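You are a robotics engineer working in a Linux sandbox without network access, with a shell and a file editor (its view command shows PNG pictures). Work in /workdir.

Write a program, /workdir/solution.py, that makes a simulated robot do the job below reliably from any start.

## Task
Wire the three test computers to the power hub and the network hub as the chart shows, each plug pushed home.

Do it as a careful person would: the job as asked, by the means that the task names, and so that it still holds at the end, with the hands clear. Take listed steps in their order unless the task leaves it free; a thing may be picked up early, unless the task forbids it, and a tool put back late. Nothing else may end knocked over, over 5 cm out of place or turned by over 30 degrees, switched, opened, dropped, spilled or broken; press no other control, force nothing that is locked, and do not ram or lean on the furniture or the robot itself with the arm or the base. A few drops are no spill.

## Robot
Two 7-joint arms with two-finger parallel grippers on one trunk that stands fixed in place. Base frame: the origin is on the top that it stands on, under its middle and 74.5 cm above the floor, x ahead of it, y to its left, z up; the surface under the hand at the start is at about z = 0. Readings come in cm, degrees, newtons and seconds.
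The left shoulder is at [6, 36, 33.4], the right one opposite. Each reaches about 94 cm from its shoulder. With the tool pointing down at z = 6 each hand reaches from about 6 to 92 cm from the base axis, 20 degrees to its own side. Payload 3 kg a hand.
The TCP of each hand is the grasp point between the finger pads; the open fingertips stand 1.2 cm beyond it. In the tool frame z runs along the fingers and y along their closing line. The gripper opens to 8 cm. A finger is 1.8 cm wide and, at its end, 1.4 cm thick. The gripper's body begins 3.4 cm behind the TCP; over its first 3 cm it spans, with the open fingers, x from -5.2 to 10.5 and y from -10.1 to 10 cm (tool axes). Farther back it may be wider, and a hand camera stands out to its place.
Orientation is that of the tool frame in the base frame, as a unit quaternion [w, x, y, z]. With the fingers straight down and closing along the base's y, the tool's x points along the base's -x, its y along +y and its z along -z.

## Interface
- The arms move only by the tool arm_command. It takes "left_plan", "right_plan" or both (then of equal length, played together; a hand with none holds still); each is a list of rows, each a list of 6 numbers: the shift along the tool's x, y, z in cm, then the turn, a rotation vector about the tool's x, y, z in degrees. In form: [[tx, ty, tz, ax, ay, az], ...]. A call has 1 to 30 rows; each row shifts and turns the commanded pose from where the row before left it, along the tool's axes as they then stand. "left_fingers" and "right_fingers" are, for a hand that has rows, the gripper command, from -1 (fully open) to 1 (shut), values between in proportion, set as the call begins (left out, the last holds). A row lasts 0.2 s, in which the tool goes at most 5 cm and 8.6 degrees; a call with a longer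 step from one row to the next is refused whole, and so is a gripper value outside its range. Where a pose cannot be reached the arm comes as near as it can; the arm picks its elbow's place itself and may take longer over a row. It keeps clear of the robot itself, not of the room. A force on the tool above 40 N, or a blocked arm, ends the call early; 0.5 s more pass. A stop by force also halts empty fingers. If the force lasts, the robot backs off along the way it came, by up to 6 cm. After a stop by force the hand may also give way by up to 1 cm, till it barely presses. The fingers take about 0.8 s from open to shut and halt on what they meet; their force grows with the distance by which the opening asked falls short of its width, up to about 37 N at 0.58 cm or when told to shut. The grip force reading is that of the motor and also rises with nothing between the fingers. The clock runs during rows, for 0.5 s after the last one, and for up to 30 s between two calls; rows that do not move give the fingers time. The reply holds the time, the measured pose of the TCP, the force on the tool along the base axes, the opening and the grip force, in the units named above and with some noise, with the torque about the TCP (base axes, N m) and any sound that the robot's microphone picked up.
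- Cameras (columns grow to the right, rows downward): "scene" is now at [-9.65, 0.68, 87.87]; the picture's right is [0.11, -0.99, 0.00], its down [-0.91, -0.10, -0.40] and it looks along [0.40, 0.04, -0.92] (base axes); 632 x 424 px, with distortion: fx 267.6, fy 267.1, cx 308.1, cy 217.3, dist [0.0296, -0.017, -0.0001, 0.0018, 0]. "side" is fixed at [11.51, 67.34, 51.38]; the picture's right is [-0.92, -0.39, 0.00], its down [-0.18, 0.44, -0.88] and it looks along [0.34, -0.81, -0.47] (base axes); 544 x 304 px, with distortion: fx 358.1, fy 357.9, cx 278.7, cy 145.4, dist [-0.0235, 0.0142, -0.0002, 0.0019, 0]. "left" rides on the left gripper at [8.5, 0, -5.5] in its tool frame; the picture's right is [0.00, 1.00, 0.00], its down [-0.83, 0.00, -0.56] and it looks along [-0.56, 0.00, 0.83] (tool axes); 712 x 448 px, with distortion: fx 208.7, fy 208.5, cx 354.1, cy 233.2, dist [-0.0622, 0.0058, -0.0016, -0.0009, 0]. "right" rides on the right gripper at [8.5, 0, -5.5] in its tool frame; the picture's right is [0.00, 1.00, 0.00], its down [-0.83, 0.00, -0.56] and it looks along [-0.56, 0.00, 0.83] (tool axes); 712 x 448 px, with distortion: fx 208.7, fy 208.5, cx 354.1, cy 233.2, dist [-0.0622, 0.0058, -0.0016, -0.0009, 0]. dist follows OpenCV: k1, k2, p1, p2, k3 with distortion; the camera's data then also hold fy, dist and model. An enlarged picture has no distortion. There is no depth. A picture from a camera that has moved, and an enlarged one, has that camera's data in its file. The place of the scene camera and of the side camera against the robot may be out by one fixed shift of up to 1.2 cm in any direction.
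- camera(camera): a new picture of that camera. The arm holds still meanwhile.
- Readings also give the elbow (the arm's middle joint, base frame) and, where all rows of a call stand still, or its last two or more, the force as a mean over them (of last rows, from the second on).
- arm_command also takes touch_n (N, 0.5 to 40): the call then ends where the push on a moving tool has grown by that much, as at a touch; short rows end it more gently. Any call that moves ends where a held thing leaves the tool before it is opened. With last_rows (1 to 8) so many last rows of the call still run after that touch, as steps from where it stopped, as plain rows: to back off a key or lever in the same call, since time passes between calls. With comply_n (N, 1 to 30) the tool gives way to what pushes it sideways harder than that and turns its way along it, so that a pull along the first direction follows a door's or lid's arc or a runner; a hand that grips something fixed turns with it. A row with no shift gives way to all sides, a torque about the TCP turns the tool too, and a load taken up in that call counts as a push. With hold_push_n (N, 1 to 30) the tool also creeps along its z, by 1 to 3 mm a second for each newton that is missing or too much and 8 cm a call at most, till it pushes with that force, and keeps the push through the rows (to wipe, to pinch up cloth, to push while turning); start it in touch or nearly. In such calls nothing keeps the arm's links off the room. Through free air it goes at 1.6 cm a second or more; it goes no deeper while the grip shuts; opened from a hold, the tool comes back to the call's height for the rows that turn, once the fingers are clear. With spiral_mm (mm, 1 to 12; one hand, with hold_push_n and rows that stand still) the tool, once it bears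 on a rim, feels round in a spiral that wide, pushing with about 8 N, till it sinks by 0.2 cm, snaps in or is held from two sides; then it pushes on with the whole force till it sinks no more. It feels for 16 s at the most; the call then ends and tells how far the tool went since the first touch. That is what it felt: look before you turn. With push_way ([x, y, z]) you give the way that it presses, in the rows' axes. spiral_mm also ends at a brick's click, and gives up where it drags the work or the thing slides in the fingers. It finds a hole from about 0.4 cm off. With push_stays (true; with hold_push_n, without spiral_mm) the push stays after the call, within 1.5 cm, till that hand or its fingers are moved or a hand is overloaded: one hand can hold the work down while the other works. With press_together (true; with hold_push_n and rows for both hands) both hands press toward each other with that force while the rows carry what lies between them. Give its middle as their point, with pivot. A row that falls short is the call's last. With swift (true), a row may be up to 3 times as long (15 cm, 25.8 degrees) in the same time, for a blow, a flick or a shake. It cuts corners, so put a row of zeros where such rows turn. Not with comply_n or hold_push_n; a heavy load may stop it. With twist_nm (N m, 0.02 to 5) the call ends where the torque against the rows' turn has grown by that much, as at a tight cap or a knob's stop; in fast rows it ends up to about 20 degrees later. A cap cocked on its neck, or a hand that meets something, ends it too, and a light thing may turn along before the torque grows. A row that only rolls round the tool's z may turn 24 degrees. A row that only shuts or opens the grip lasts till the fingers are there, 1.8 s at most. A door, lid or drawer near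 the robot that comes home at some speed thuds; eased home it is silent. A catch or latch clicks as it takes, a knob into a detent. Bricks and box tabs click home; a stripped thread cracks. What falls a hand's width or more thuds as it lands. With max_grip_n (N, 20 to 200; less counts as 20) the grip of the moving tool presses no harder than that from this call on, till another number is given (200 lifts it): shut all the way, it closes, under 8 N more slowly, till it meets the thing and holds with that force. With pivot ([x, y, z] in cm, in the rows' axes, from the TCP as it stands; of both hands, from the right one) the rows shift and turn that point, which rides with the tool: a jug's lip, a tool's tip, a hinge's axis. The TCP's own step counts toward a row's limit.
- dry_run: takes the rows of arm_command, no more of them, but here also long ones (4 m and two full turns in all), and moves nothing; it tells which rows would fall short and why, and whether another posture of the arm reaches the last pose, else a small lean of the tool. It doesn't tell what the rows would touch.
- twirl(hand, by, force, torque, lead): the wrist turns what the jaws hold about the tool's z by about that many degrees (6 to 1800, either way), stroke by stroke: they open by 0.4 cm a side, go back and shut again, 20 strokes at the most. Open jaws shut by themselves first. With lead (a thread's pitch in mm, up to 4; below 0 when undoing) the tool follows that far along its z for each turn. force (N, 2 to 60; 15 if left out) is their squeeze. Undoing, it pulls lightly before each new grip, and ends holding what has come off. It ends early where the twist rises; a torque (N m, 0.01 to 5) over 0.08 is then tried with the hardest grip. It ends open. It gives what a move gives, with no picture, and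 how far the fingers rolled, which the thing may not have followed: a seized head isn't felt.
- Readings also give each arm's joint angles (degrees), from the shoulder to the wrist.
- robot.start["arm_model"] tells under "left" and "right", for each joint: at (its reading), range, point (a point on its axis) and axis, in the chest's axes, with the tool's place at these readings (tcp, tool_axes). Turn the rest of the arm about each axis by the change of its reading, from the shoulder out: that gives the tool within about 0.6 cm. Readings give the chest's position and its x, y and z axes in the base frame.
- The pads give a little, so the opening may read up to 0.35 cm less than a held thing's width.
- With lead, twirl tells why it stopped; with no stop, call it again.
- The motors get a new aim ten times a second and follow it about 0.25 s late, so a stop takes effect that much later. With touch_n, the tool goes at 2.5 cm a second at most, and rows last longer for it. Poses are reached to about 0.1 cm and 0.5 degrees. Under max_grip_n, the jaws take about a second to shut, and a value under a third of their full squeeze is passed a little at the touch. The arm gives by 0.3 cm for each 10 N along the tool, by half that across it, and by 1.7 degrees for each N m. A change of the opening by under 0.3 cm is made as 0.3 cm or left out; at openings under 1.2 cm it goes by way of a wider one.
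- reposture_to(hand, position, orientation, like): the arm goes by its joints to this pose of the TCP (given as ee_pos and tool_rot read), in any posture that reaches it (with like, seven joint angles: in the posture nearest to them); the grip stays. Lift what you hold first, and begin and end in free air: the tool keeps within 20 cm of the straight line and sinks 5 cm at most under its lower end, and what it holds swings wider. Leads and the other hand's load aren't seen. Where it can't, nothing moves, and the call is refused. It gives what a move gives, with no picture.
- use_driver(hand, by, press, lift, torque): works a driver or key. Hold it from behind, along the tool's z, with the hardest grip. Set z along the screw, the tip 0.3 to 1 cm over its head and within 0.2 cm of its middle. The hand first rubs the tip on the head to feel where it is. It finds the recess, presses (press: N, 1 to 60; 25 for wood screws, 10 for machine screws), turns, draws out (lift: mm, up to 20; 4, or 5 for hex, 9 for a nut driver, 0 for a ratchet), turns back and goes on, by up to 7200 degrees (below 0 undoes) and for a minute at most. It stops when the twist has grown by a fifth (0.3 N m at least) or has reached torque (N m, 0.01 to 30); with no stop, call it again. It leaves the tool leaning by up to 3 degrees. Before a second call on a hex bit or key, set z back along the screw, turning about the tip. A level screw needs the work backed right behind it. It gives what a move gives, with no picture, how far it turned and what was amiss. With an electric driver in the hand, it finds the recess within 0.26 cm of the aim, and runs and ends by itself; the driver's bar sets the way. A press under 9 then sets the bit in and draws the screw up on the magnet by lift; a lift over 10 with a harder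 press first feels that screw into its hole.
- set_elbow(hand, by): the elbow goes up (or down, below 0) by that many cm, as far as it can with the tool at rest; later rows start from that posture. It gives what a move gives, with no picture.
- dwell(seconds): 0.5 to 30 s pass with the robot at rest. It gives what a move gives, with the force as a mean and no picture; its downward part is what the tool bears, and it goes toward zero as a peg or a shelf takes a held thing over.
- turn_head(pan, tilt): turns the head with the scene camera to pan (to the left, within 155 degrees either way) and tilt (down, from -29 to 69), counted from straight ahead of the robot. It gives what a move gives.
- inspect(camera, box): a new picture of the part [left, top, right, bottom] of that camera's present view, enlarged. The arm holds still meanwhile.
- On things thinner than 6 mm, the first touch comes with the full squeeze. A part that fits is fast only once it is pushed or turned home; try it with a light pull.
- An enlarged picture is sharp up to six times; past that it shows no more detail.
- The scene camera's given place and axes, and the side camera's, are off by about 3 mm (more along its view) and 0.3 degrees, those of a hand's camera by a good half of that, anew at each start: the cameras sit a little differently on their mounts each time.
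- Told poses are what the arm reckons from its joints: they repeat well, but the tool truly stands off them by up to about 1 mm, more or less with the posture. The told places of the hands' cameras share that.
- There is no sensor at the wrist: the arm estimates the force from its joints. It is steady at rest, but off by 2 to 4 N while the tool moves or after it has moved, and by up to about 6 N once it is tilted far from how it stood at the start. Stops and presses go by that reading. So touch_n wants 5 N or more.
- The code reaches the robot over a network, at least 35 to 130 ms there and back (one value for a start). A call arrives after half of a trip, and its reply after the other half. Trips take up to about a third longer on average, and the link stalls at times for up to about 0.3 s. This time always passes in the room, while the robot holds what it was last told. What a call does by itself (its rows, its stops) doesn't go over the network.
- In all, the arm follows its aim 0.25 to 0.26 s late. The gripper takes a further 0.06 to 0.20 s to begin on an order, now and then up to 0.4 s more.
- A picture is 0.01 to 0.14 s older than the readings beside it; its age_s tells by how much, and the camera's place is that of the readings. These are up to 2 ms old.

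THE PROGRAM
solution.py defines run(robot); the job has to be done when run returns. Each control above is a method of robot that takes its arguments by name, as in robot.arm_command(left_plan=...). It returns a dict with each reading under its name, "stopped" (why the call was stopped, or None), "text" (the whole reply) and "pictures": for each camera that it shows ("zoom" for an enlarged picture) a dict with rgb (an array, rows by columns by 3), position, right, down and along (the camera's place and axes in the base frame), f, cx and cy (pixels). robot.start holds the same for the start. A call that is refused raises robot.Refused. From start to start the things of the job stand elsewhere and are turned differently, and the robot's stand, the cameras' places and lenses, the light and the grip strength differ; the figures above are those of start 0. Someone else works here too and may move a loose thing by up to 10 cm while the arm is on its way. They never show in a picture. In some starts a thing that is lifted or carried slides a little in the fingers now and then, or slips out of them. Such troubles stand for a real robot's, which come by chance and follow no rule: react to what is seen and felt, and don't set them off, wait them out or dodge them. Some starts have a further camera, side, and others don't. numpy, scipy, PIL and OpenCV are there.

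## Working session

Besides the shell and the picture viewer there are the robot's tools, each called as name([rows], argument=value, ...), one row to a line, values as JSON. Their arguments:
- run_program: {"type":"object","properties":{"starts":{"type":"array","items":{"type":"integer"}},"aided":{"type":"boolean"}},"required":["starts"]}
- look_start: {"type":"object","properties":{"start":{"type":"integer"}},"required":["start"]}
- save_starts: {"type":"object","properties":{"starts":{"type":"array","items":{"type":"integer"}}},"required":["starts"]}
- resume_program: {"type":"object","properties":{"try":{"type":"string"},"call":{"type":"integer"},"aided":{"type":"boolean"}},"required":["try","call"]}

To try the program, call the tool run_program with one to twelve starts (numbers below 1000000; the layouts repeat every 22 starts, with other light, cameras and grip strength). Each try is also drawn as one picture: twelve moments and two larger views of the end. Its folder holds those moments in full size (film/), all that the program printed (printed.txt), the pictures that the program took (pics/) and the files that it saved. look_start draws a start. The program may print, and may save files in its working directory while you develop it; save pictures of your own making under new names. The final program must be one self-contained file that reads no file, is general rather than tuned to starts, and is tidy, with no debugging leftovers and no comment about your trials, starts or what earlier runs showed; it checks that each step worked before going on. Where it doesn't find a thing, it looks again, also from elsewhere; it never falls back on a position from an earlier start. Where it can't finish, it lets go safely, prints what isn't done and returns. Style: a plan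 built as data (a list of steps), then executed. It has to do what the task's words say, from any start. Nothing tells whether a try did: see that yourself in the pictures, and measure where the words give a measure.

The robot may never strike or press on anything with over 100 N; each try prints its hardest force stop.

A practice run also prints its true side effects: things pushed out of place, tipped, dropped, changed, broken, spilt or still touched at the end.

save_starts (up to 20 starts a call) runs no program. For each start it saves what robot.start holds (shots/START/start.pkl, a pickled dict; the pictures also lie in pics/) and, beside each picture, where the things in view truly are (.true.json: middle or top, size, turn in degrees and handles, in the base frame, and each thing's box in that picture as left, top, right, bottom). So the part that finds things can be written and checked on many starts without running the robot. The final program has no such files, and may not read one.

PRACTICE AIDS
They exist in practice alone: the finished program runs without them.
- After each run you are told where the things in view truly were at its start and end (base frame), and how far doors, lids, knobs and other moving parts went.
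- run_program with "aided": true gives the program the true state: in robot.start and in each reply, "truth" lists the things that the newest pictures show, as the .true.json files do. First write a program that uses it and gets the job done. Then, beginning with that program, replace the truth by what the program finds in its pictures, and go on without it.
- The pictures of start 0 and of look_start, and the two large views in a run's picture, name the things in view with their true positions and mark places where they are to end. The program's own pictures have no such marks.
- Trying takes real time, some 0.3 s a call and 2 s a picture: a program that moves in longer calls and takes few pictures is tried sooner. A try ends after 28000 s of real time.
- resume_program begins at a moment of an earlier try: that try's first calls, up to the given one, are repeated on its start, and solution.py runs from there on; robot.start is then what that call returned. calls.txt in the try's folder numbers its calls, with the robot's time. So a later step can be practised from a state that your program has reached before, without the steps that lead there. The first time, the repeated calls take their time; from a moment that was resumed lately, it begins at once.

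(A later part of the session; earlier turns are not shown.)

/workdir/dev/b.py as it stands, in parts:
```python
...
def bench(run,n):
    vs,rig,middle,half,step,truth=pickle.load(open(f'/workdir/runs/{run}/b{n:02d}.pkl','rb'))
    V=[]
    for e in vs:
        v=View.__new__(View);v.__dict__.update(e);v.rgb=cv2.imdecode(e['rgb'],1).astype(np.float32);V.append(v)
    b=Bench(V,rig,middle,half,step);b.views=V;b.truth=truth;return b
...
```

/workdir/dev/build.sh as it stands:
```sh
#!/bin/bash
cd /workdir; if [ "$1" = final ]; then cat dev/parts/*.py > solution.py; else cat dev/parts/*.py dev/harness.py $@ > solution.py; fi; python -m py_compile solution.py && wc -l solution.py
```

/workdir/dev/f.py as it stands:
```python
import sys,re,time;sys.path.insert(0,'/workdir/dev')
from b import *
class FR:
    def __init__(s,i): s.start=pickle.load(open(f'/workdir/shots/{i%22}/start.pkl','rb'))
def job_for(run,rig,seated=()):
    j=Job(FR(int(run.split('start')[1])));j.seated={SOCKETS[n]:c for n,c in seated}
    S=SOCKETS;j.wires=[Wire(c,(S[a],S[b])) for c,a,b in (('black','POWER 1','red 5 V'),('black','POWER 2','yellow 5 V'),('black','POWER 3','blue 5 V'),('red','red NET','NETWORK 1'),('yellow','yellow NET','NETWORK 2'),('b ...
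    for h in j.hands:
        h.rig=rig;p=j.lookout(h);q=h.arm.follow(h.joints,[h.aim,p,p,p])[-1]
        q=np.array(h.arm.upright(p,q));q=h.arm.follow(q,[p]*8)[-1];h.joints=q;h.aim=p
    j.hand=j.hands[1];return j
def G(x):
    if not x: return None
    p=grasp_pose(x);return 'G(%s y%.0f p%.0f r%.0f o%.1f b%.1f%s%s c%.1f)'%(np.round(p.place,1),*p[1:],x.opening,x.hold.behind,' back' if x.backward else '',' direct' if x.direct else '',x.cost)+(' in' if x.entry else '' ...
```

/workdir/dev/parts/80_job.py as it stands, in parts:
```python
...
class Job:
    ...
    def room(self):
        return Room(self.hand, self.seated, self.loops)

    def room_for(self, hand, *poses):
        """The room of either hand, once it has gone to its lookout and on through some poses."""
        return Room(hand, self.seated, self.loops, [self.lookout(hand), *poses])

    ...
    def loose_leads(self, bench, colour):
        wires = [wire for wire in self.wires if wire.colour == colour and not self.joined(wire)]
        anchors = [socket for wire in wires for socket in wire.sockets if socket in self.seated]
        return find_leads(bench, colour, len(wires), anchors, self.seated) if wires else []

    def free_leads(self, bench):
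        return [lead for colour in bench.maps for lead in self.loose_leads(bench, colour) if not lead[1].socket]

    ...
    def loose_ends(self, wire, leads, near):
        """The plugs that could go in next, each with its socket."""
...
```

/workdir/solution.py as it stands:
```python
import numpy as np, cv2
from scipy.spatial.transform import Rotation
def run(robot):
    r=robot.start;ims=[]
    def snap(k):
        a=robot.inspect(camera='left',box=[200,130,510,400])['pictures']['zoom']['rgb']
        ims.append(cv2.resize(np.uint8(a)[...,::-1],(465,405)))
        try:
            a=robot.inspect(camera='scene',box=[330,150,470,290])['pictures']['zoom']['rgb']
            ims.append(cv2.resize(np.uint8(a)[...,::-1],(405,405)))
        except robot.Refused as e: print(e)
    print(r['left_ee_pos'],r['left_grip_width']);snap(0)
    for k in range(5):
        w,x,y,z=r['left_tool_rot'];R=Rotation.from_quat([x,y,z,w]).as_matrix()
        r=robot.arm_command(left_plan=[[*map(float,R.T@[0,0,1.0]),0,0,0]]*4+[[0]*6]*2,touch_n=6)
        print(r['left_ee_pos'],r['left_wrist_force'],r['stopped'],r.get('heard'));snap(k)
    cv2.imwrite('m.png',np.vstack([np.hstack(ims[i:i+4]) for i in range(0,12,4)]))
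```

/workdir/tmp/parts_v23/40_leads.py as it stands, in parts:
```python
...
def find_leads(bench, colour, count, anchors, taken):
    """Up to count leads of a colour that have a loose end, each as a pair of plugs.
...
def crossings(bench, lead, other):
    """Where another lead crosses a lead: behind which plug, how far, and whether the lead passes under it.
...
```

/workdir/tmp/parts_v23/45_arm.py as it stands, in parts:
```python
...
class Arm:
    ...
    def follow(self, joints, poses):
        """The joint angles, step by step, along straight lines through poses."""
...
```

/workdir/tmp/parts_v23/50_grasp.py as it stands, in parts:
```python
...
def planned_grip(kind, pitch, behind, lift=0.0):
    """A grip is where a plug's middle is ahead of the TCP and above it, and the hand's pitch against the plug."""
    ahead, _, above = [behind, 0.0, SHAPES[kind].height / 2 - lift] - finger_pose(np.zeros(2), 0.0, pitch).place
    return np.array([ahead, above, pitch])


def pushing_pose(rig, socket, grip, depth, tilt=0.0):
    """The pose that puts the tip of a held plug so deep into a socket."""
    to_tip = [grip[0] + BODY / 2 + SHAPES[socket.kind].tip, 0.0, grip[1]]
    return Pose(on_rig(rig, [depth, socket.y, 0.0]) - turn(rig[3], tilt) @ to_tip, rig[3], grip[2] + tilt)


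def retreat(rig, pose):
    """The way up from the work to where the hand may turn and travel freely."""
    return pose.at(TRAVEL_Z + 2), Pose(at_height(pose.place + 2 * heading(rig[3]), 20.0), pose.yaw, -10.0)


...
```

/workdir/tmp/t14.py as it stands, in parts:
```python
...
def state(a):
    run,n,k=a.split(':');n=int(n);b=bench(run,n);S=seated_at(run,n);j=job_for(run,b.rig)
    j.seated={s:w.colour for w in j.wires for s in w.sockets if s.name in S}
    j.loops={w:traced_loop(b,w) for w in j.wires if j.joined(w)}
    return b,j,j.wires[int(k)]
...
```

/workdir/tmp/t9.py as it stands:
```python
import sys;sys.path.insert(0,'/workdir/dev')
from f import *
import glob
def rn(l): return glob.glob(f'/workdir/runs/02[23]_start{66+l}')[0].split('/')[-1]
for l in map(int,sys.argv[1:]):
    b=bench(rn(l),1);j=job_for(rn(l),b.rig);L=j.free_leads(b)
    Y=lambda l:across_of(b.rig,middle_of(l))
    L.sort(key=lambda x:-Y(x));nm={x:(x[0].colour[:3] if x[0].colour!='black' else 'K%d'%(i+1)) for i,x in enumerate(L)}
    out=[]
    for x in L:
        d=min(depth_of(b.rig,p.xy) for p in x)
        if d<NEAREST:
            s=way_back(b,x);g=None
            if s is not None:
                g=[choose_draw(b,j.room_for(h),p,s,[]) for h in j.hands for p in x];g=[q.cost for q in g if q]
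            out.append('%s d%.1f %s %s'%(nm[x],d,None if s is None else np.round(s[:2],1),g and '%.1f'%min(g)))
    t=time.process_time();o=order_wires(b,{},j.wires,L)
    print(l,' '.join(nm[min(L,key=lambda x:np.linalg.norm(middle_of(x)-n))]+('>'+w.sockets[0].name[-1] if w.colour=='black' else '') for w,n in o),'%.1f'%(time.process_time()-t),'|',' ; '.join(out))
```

resume_program(try="030_start62", call=589)

```text
start 62: the program ran to its end; ended at 998 s after 17 calls; force stops 2, the hardest at 52 N; side effects: rig lead blue is still touched; picture: runs/031_start62/film.png
truly, at the start (base frame, cm): power lead middle [21.7, 6.6, 0.3]; flat power plug middle [31.7, 8.3, 0.5], turned -93.0 degrees; round power plug middle [31.4, 3.7, 0.6], turned -93.0 degrees; power lead middle [17.9, -2.8, 0.3]; flat power plug middle [28.0, -3.2, 0.5], turned -106.0 degrees; round power plug middle [26.8, -7.7, 0.6], turned -106.0 degrees; power lead middle [26.4, -14.1, 0.3]; flat power plug middle [34.5, -7.5, 0.5], turned -61.0 degrees; round power plug middle [35.9, -12.0, 0.6], turned -60.0 degrees; red patch lead middle [14.6, -21.8, 0.4]; red patch plug middle [24.9, -21.9, 0.7], turned -104.0 degrees; red patch plug middle [23.9, -26.5, 0.6], turned -103.0 degrees; yellow patch lead middle [30.3, -50.0, 0.3]; yellow patch plug middle [37.0, -42.3, 0.6], turned -54.0 degrees; yellow patch plug middle [39.8, -46.0, 0.6], turned -54.0 degrees; blue patch lead middle [25.3, -21.2, 0.4]
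truly, at the end (base frame, cm): power lead middle [29.7, -1.3, 2.6]; flat power plug middle [39.1, 4.6, 4.2], turned -89.0 degrees; round power plug middle [39.2, -7.2, 4.1], turned -90.0 degrees; power lead middle [30.2, -7.0, 2.5]; flat power plug middle [39.1, 1.2, 4.2], turned -90.0 degrees; round power plug middle [39.0, -15.2, 4.1], turned -91.0 degrees; power lead middle [31.3, -12.6, 2.1]; flat power plug middle [39.1, -2.3, 4.2], turned -88.0 degrees; round power plug middle [39.2, -23.1, 4.2], turned -91.0 degrees; red patch lead middle [30.1, -7.4, 2.0]; red patch plug middle [37.6, -12.5, 4.6], turned -146.0 degrees; red patch plug middle [39.1, -10.6, 4.1], turned -94.0 degrees; yellow patch lead middle [26.6, -19.0, 1.3]; yellow patch plug middle [39.4, -18.8, 4.2], turned -90.0 degrees; yellow patch plug middle [28.2, -29.5, 0.6], turned -129.0 degrees; blue patch lead middle [31.3, -30.3, 8.2]
[27.11, -29.15, 1.84] 2.52
[27.14, -29.07, 5.75] [-0.5, 1.2, 2.6] None None
[27.31, -29.12, 9.48] [2.7, -0.7, 0.1] stopped in row 5 (left hand): the force on the tool changed by as much as was asked; the commanded pose now lies on the row's line, as far along as the tool got None
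[27.4, -29.09, 11.8] [2.3, -0.7, 0.0] stopped in row 4 (left hand): the force on the tool changed by as much as was asked; the commanded pose now lies on the row's line, as far along as the tool got None
[27.55, -29.07, 12.99] [6.4, 0.8, -2.5] stopped in row 3 (left hand): the force on the tool changed by as much as was asked; the commanded pose now lies on the row's line, as far along as the tool got None
[27.82, -28.98, 13.65] [3.8, -0.6, -1.9] stopped in row 2 (left hand): the force on the tool changed by as much as was asked; the commanded pose now lies on the row's line, as far along as the tool got None
```

View /workdir/runs/031_start62/m.png

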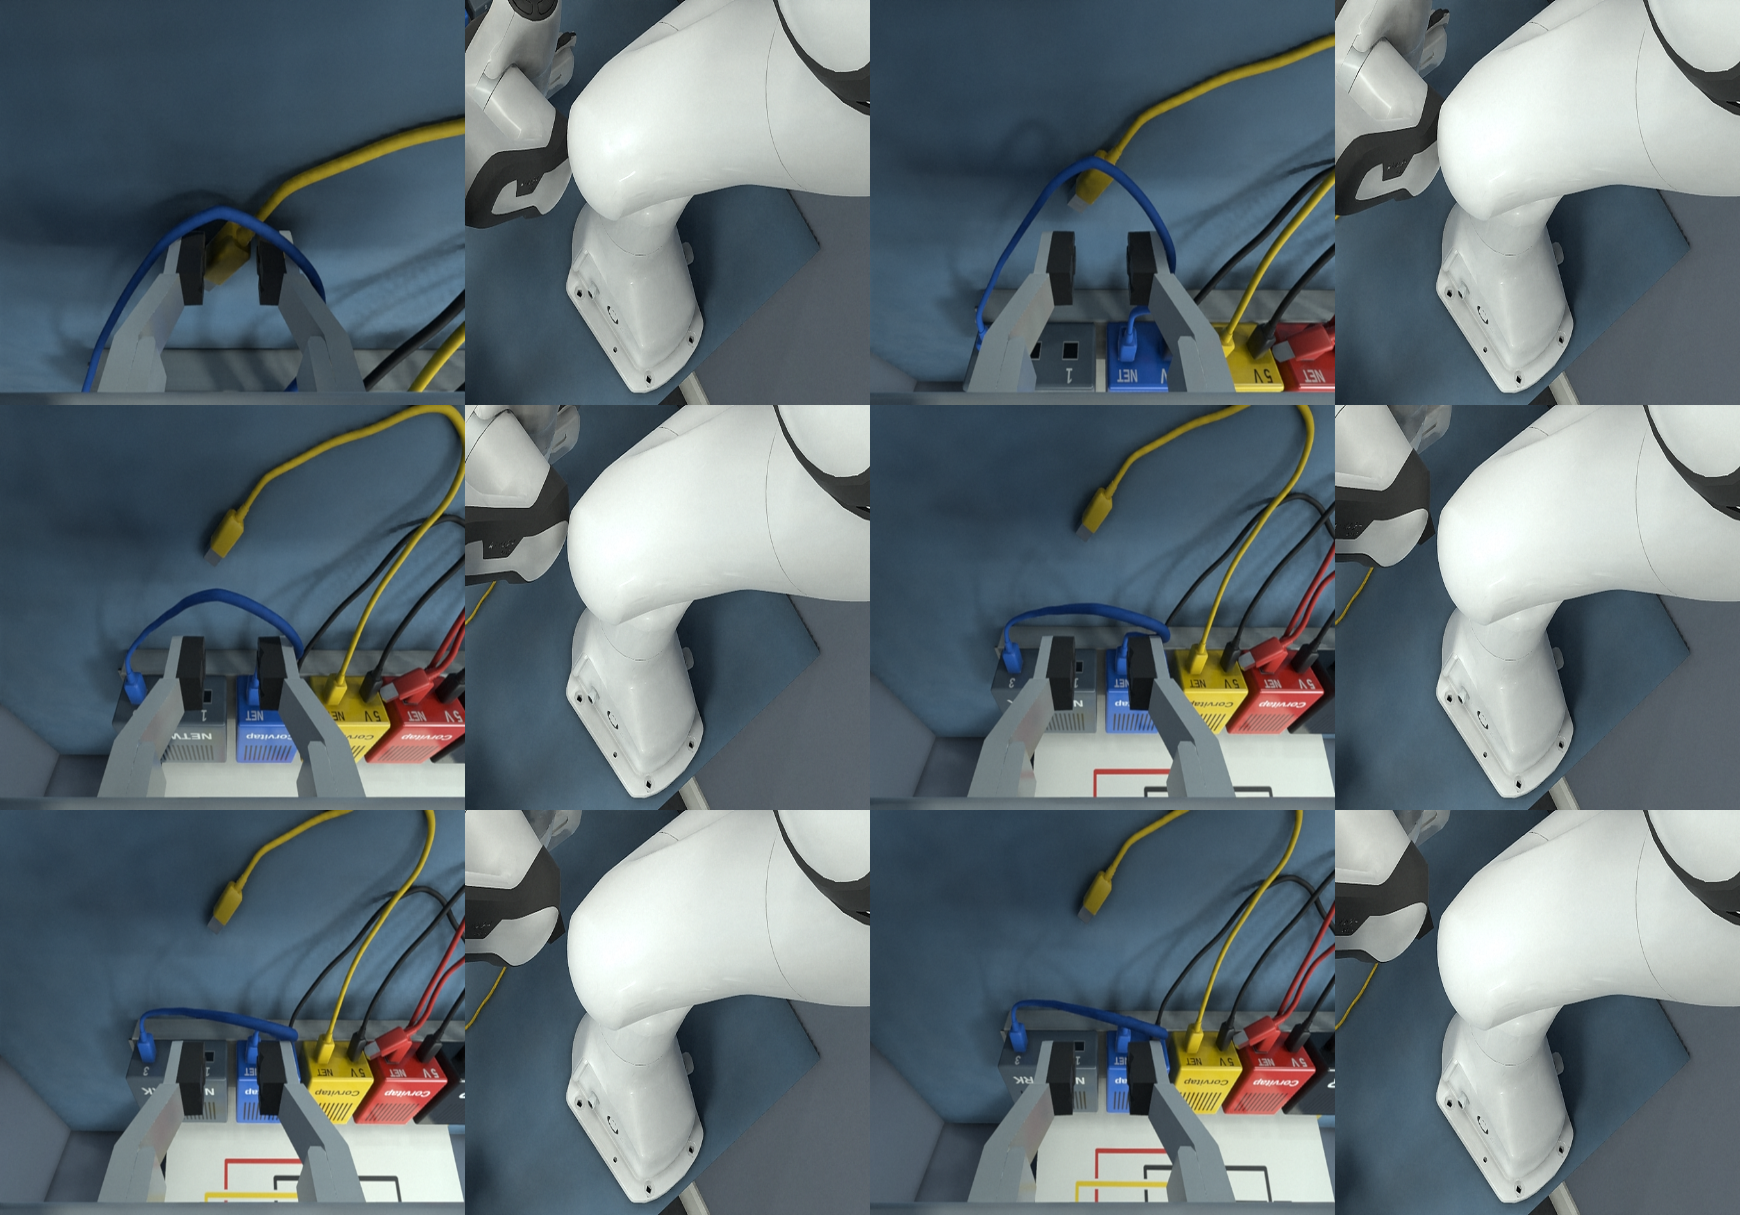

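```bash
cd /workdir; dev/build.sh
```

```text
2117 solution.py
```

```bash
cd /workdir; cat > tmp/snag.py <<'E'
import numpy as np, cv2
from scipy.spatial.transform import Rotation
def run(robot):
    S={'r':robot.start};ims=[]
    def snap():
        a=robot.inspect(camera='left',box=[200,130,510,400])['pictures']['zoom']['rgb']
        ims.append(cv2.resize(np.uint8(a)[...,::-1],(310,270)))
    def go(d,spin=(0,0,0),n=None,**k):
        w,x,y,z=S['r']['left_tool_rot'];R=Rotation.from_quat([x,y,z,w]).as_matrix();d=np.array(d,float)
        n=n or max(int(np.ceil(np.linalg.norm(d))),1)
        r=S['r']=robot.arm_command(left_plan=[[*map(float,R.T@d/n),*map(float,np.array(spin)/n)]]*n+[[0]*6]*3,**k)
        print(d,r['left_ee_pos'],r['left_wrist_force'],r['left_grip_width'],bool(r['stopped']),r.get('heard'));snap();return not r['stopped']
    STRATEGY
    ims+=[ims[0]*0]*(-len(ims)%5)
    cv2.imwrite('m.png',np.vstack([np.hstack(ims[i:i+5]) for i in range(0,len(ims),5)]))
E
sed 's/STRATEGY/go([0,0,18],touch_n=6.5);go([0,0,-3]);go([0,0,0],left_fingers=0.68);go([3,-3,0],touch_n=6.5);go([0,0,12],touch_n=6.5)/' tmp/snag.py > solution.py
```

```text
(no output)
```

resume_program(try="030_start62", call=589)

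```text
start 62: the program ran to its end; ended at 1004 s after 10 calls; force stops 0; side effects: none; picture: runs/032_start62/film.png
truly, at the start (base frame, cm): power lead middle [21.7, 6.6, 0.3]; flat power plug middle [31.7, 8.3, 0.5], turned -93.0 degrees; round power plug middle [31.4, 3.7, 0.6], turned -93.0 degrees; power lead middle [17.9, -2.8, 0.3]; flat power plug middle [28.0, -3.2, 0.5], turned -106.0 degrees; round power plug middle [26.8, -7.7, 0.6], turned -106.0 degrees; power lead middle [26.4, -14.1, 0.3]; flat power plug middle [34.5, -7.5, 0.5], turned -61.0 degrees; round power plug middle [35.9, -12.0, 0.6], turned -60.0 degrees; red patch lead middle [14.6, -21.8, 0.4]; red patch plug middle [24.9, -21.9, 0.7], turned -104.0 degrees; red patch plug middle [23.9, -26.5, 0.6], turned -103.0 degrees; yellow patch lead middle [30.3, -50.0, 0.3]; yellow patch plug middle [37.0, -42.3, 0.6], turned -54.0 degrees; yellow patch plug middle [39.8, -46.0, 0.6], turned -54.0 degrees; blue patch lead middle [25.3, -21.2, 0.4]
truly, at the end (base frame, cm): power lead middle [29.7, -1.3, 2.6]; flat power plug middle [39.1, 4.6, 4.2], turned -89.0 degrees; round power plug middle [39.2, -7.2, 4.1], turned -90.0 degrees; power lead middle [30.2, -7.0, 2.5]; flat power plug middle [39.1, 1.2, 4.2], turned -90.0 degrees; round power plug middle [39.0, -15.2, 4.1], turned -91.0 degrees; power lead middle [31.3, -12.6, 2.1]; flat power plug middle [39.1, -2.3, 4.2], turned -88.0 degrees; round power plug middle [39.2, -23.1, 4.2], turned -91.0 degrees; red patch lead middle [30.1, -7.4, 2.0]; red patch plug middle [37.6, -12.5, 4.6], turned -146.0 degrees; red patch plug middle [39.1, -10.6, 4.1], turned -94.0 degrees; yellow patch lead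 middle [26.6, -19.0, 1.3]; yellow patch plug middle [39.4, -18.8, 4.2], turned -90.0 degrees; yellow patch plug middle [28.3, -29.6, 0.6], turned -129.0 degrees; blue patch lead middle [30.0, -31.1, 3.6]
[ 0.  0. 18.] [27.24, -29.06, 10.29] [5.0, 1.8, -0.9] 2.52 True None
[ 0.  0. -3.] [27.16, -29.13, 7.36] [1.0, -0.6, 3.1] 2.52 False None
[0. 0. 0.] [27.16, -29.13, 7.36] [1.0, -0.7, 3.1] 1.32 False None
[ 3. -3.  0.] [30.19, -32.04, 7.33] [0.7, 0.3, 1.4] 1.32 False None
[ 0.  0. 12.] [30.25, -32.05, 19.31] [0.0, -0.1, 1.1] 1.32 False None
```

```bash
cd /workdir; sed 's/STRATEGY/go([0,0,2]);go([0,0,0],left_fingers=0.68);go([0,0,14],touch_n=6.5) or (go([3,0,-3],touch_n=6.5),go([0,0,12],touch_n=6.5))/' tmp/snag.py > solution.py
```

```text
(no output)
```

resume_program(try="030_start62", call=589)

```text
start 62: the program ran to its end; ended at 997 s after 6 calls; force stops 0; side effects: none; picture: runs/033_start62/film.png
truly, at the start (base frame, cm): power lead middle [21.7, 6.6, 0.3]; flat power plug middle [31.7, 8.3, 0.5], turned -93.0 degrees; round power plug middle [31.4, 3.7, 0.6], turned -93.0 degrees; power lead middle [17.9, -2.8, 0.3]; flat power plug middle [28.0, -3.2, 0.5], turned -106.0 degrees; round power plug middle [26.8, -7.7, 0.6], turned -106.0 degrees; power lead middle [26.4, -14.1, 0.3]; flat power plug middle [34.5, -7.5, 0.5], turned -61.0 degrees; round power plug middle [35.9, -12.0, 0.6], turned -60.0 degrees; red patch lead middle [14.6, -21.8, 0.4]; red patch plug middle [24.9, -21.9, 0.7], turned -104.0 degrees; red patch plug middle [23.9, -26.5, 0.6], turned -103.0 degrees; yellow patch lead middle [30.3, -50.0, 0.3]; yellow patch plug middle [37.0, -42.3, 0.6], turned -54.0 degrees; yellow patch plug middle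 [39.8, -46.0, 0.6], turned -54.0 degrees; blue patch lead middle [25.3, -21.2, 0.4]
truly, at the end (base frame, cm): power lead middle [29.7, -1.3, 2.6]; flat power plug middle [39.1, 4.6, 4.2], turned -89.0 degrees; round power plug middle [39.2, -7.2, 4.1], turned -90.0 degrees; power lead middle [30.2, -7.0, 2.5]; flat power plug middle [39.1, 1.2, 4.2], turned -90.0 degrees; round power plug middle [39.0, -15.2, 4.1], turned -91.0 degrees; power lead middle [31.3, -12.6, 2.1]; flat power plug middle [39.1, -2.3, 4.2], turned -88.0 degrees; round power plug middle [39.2, -23.1, 4.2], turned -91.0 degrees; red patch lead middle [30.1, -7.4, 2.0]; red patch plug middle [37.6, -12.5, 4.6], turned -146.0 degrees; red patch plug middle [39.1, -10.6, 4.1], turned -94.0 degrees; yellow patch lead middle [26.6, -19.0, 1.3]; yellow patch plug middle [39.4, -18.8, 4.2], turned -90.0 degrees; yellow patch plug middle [28.2, -29.5, 0.6], turned -129.0 degrees; blue patch lead middle [30.1, -31.1, 3.2]
[0. 0. 2.] [27.12, -29.09, 3.79] [0.0, -1.2, 1.5] 2.52 False None
[0. 0. 0.] [27.12, -29.09, 3.78] [0.0, -1.4, 1.6] 1.26 False None
[ 0.  0. 14.] [27.22, -29.09, 17.69] [1.2, 0.1, 1.4] 1.26 False None
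```

```bash
cd /workdir; dev/build.sh; cat > tmp/t15.py <<'E'
import sys;sys.path.insert(0,'/workdir/tmp')
from t14 import *
b,j,w=state('030_start62:111:4')
e=j.loose_ends(w,j.loose_leads(b,w.colour),None)[0]
h=j.hands[1];room=j.room_for(h)
for sock in ('NETWORK 1','NETWORK 2','NETWORK 3'):
  for pitch in (4,12,20):
    grip=planned_grip('patch',pitch,0.0)
    before,home=(pushing_pose(room.rig,SOCKETS[sock],grip,d) for d in (-LOOK_GAP,1.5))
    path=[before.at(TRAVEL_Z),before,home,*retreat(room.rig,home)]
    print(sock,pitch,[round(h.arm.follow(room.joints,[room.pose,*path[:k+1]])[-1][3]) for k in range(5)],np.round(home.place,1))
b=bench('030_start62',5);j=job_for('030_start62',b.rig);L=j.free_leads(b)
for x in L:
  for y in L:
    if x is not y:
        c=crossings(b,x,y)
        if c: print(x[0].colour,y[0].colour,[(np.round(k.plug.xy),k.behind,k.under) for k in c])
b=bench('030_start62',38);L=[l for l in find_leads(b,'red',1,[],[])]
print([(np.round(k.plug.xy),k.behind,k.under) for k in crossings(b,L[0][:1],L[0][1:])])
E
python tmp/t15.py; python tmp/t9.py $(seq 0 21) | cut -c1-150
```

```text
2117 solution.py
NETWORK 1 4 [78, 77, 72, 73, 55] [ 39.1 -31.8   4.9]
NETWORK 1 12 [81, 80, 76, 78, 56] [ 39.  -31.8   5. ]
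NETWORK 1 20 [84, 83, 79, 81, 56] [ 38.8 -31.8   5. ]
NETWORK 2 4 [64, 63, 56, 58, 32] [ 39.1 -35.2   4.9]
NETWORK 2 12 [69, 67, 62, 64, 65] [ 39.  -35.2   5. ]
NETWORK 2 20 [72, 71, 66, 68, 67] [ 38.8 -35.2   5. ]
NETWORK 3 4 [42, 38, 11, 35, 23] [ 39.1 -38.6   4.9]
NETWORK 3 12 [51, 48, 36, 42, 62] [ 39.  -38.6   5. ]
NETWORK 3 20 [56, 54, 46, 50, 28] [ 38.9 -38.6   5. ]
red blue [(array([ 25., -22.]), np.float64(10.0), np.False_)]
blue red [(array([ 30., -25.]), np.float64(17.0), np.True_)]
blue black [(array([ 30., -21.]), np.float64(5.5), np.False_), (array([ 30., -21.]), np.float64(13.5), np.False_)]
black blue [(array([ 32., -15.]), np.float64(8.0), np.True_), (array([ 32., -15.]), np.float64(16.5), np.True_)]
[(array([ 27., -31.]), np.float64(5.0), np.False_)]
0 K2>1 blu K3>3 K1>2 red yel 0.3 | K3 d6.5 [-2.5 -0. ] 0.5
1 red blu K3>3 K2>2 K1>1 yel 0.5 | K2 d4.0 [-5.  -1.6] 1.4 ; blu d6.8 [-2.2 -0.1] 0.0 ; red d5.4 [-3.6  0.3] 1.5
2 K2>1 blu K3>3 K1>2 red yel 0.3 | K1 d4.7 [-4.2 -3.5] 1.5 ; K2 d5.1 [-3.9 -0.7] 0.3 ; red d5.2 [-3.8  0.3] 0.0 ; yel d6.4 [-2.7  0.6] 1.5
3 blu K3>3 K2>2 red yel K1>1 0.4 | K1 d5.9 [-3.1 -0.8] 0.4 ; red d5.4 [-3.6  0.5] 0.4 ; yel d3.5 [-5.5  1.5] 1.5
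4 K2>1 blu K3>3 K1>2 red yel 0.3 | K1 d3.7 [-5.2 -1.6] 1.5 ; K2 d4.1 [-4.9 -0.9] 0.0
5 K3>3 K2>2 K1>1 yel blu red 0.5 | K2 d5.7 [-3.3 -0.9] 1.5 ; blu d6.2 [-2.8  0.4] 0.4 ; yel d4.0 [-5.   1.3] 2.0
6 K3>2 red blu yel K2>3 K1>1 0.4 | blu d5.2 [-3.8 -0. ] 1.1
7 red blu K3>3 K2>2 K1>1 yel 0.3 | K3 d4.8 [-4.2 -1.3] 0.0 ; blu d5.7 [-3.3 -0.1] 0.0
8 K2>2 K1>1 K3>3 red yel blu 0.3 | K1 d0.0 [-8.7 -7.3] 0.0 ; K3 d4.8 None None
9 K2>1 blu K3>3 K1>2 red yel 0.3 | K2 d5.9 [-3.1 -0.4] 0.0 ; red d6.7 [-2.3  0.3] 0.0 ; yel d6.4 [-2.6  0.7] 1.9
10 K3>2 blu K2>3 red K1>1 yel 0.4 | K1 d1.1 [-7.8 -2.5] 1.5 ; K2 d5.1 [-3.9 -0.7] 1.2 ; K3 d3.5 None None ; yel d0.7 [-8.4  1.9] 2.1
11 K3>3 K2>2 K1>1 red blu yel 0.5 | K1 d4.0 [-4.9 -1.5] 0.6
12 blu K3>3 K2>2 K1>1 red yel 0.4 | K3 d5.8 [-3.2 -0. ] 0.0 ; red d5.7 [-3.3  0.4] 1.8
13 K2>1 blu K3>3 K1>2 red yel 0.3 | K2 d6.6 [-2.3 -0.4] 0.0 ; blu d6.8 [-2.2 -0.1] 0.0 ; red d5.3 [-3.7  0.3] 0.7
14 K2>1 K3>3 K1>2 blu yel red 0.4 | K1 d2.6 [-6.4 -1.7] 1.5 ; K2 d6.7 [-2.3 -0.3] 0.0 ; yel d2.0 [-7.   1.9] 0.3
15 blu K3>3 K2>2 K1>1 red yel 0.4 | K1 d-0.1 [-8.9 -5.7] 0.1 ; yel d4.2 [-4.8  1.1] 1.5
16 K2>1 red blu K3>3 K1>2 yel 0.4 | K1 d-2.2 [-11.2  -8.6] 0.0 ; blu d5.4 [-3.6 -0. ] 0.0
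17 blu K3>3 K2>2 K1>1 red yel 0.3 | blu d6.2 [-2.8 -0. ] 0.0 ; yel d4.1 [-4.9  1.3] 1.5
18 blu K3>3 red yel K2>2 K1>1 0.4 | K3 d4.4 [-4.5 -2.9] 0.8 ; blu d5.3 [-3.7  0.3] 0.2 ; yel d2.5 [-6.6  1.5] 2.3
19 K2>1 blu K3>3 K1>2 red yel 0.3 | K2 d6.5 [-2.5 -0.3] 0.1 ; yel d6.7 [-2.3  0.6] 1.5
20 red blu K3>3 K2>2 K1>1 yel 0.4 | 
21 blu K3>3 K2>2 K1>1 red yel 0.4 | K1 d6.4 [-2.5 -0.8] 0.7 ; blu d6.0 [-3.  -0.1] 0.2 ; red d6.2 [-2.8  0.2] 0.0
```

```bash
cd /workdir; grep -n -B4 -A4 'stop#50' runs/030_start49/log.txt | cut -c1-180 | sed 's/  */ /g'; grep 'choose_draw' runs/030_start62/log.txt | cut -c1-190 | sed 's/  */ /g' | head -24; grep -n "retreat" dev/parts/*.py | cut -c1-170
```

```text
28- #46 choose_draw B05 L <black round [34.2 9.6] y-16 s0.95 w1.02> [-4.15 -1.12 -0. ] -> G([29.8 10.6 1.4] y-8 p4 r-0 o2.0 b4.3 c1.5) leave
29- #46 choose_draw B05 R <black flat [35.6 13.9] y-17 s0.88 w1.41> [-4.15 -1.12 -0. ] -> G([31.5 15.2 1.4] y-21 p-4 r-0 o2.0 b4.3 c1.7) leave
30- #46 choose_draw B05 R <black round [34.2 9.6] y-16 s0.95 w1.02> [-4.15 -1.12 -0. ] -> G([29.8 10.6 1.4] y-8 p4 r-0 o2.0 b4.3 c1.5) leave
31- #48 still_there B06 -> True
32: stop#50 the force on the tool passed its limit at 40 N (the readings [31.59 15.08 1.38]
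33- #51 pick_up -> True (0.34) -0.07
34- #57 loose_leads B07 red -> ((<red patch [ 25.2 -11.6] y2 s1.00 w1.40> <red patch [25. -7.] y2 s1.00 w1.44>))
35- #57 loose_leads B07 yellow -> ((<yellow patch [ 30.5 -32.3] y-33 s0.82 w1.83> <yellow patch [ 31.2 -30.7] y-35 s0.82 w1.91>))
36- #57 loose_leads B07 blue -> ((<blue patch [ 31.8 -20.8] y21 s1.00 w1.48> <blue patch [ 32.5 -17.2] y15 s1.00 w1.52>))
 #22 choose_draw B01 L <yellow patch [ 39.4 -46.9] y28 s0.73 w1.51> [-7.94 2.12 -0. ] -> None
 #22 choose_draw B01 L <yellow patch [ 36.7 -42.7] y38 s0.87 w1.58> [-7.94 2.12 -0. ] -> None
 #22 choose_draw B01 R <yellow patch [ 39.4 -46.9] y28 s0.73 w1.51> [-7.94 2.12 -0. ] -> None
 #22 choose_draw B01 R <yellow patch [ 36.7 -42.7] y38 s0.87 w1.58> [-7.94 2.12 -0. ] -> None
 #22 choose_draw B01 L <blue patch [ 35.3 -21.9] y-15 s1.00 w1.53> [-3.91 0.51 -0. ] -> G([ 31. -20.8 1.4] y-14 p4 r-0 o2.0 b4.3 c1.5) leave
 #22 choose_draw B01 L <blue patch [ 34.1 -26.2] y-16 s1.00 w1.53> [-3.91 0.51 -0. ] -> G([ 19.1 -18.8 1.4] y-110 p4 r-0 o2.4 b18.3 c0.2) leave
 #33 choose_draw B03 L <yellow patch [ 39.5 -46.7] y28 s0.73 w1.52> [-8.02 2.14 -0. ] -> None
 #33 choose_draw B03 L <yellow patch [ 36.6 -42.7] y38 s0.88 w1.59> [-8.02 2.14 -0. ] -> None
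 #33 choose_draw B03 R <yellow patch [ 39.5 -46.7] y28 s0.73 w1.52> [-8.02 2.14 -0. ] -> None
 #33 choose_draw B03 R <yellow patch [ 36.6 -42.7] y38 s0.88 w1.59> [-8.02 2.14 -0. ] -> None
 #33 choose_draw B03 L <black round [ 35.9 -12.2] y30 s0.94 w1.09> [-4.48 -2.59 -0. ] -> G([ 31.4 -14.7 1.4] y29 p4 r0 o2.0 b5.3 c1.8) leave
 #33 choose_draw B03 L <black flat [34.5 -7.7] y28 s0.92 w1.53> [-4.48 -2.59 -0. ] -> G([30.5 -9.8 1.4] y16 p4 r0 o2.4 b4.3 c2.1) leave
 #33 choose_draw B03 R <black round [ 35.9 -12.2] y30 s0.94 w1.09> [-4.48 -2.59 -0. ] -> G([ 31.6 -14.6 1.5] y29 p-10 r0 o2.0 b5.3 c2.1) leave
 #33 choose_draw B03 R <black flat [34.5 -7.7] y28 s0.92 w1.53> [-4.48 -2.59 -0. ] -> G([30.8 -9.7 1.5] y16 p-10 r0 o2.4 b4.3 c2.4) leave
 #44 choose_draw B05 L <yellow patch [ 39.5 -46.7] y28 s0.73 w1.57> [-8.01 2.14 -0. ] -> None
 #44 choose_draw B05 L <yellow patch [ 36.6 -42.7] y38 s0.88 w1.59> [-8.01 2.14 -0. ] -> None
 #44 choose_draw B05 R <yellow patch [ 39.5 -46.7] y28 s0.73 w1.57> [-8.01 2.14 -0. ] -> None
 #44 choose_draw B05 R <yellow patch [ 36.6 -42.7] y38 s0.88 w1.59> [-8.01 2.14 -0. ] -> None
 #347 choose_draw B65 R <yellow patch [ 39.5 -46.4] y30 s0.67 w1.57> [-8.11 -1.07 -0. ] -> None
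 #347 choose_draw B65 R <yellow patch [ 36.7 -42.5] y38 s0.87 w1.54> [-8.11 -1.07 -0. ] -> None
 #347 choose_draw B65 L <yellow patch [ 39.5 -46.4] y30 s0.67 w1.57> [-8.11 -1.07 -0. ] -> None
 #347 choose_draw B65 L <yellow patch [ 36.7 -42.5] y38 s0.87 w1.54> [-8.11 -1.07 -0. ] -> None
 #349 choose_draw B66 R <yellow patch [ 39.5 -46.4] y31 s0.67 w1.52> [-8.1 -1.07 -0. ] -> None
 #349 choose_draw B66 R <yellow patch [ 36.7 -42.5] y38 s0.87 w1.54> [-8.1 -1.07 -0. ] -> None
dev/parts/50_grasp.py:132:def retreat(rig, pose):
dev/parts/50_grasp.py:204:            if room.clears(leave or pose, grasp.opening) and room.passes(*path, *retreat(room.rig, path[-1])):
dev/parts/50_grasp.py:336:    return next((rest for rest in rests if room.passes(rest.at(4.0), rest, *retreat(rig, rest))), None)
dev/parts/80_job.py:145:        low = [pose for pose in retreat(self.rig, hand.aim) if pose.place[2] > hand.aim.place[2]]
dev/parts/80_job.py:188:            if self.hand.arm.may_reach(pose) and self.room.passes(pose, *retreat(self.rig, pose)):
dev/parts/80_job.py:506:                        and self.room.passes(before, home, *retreat(self.rig, home))):
```

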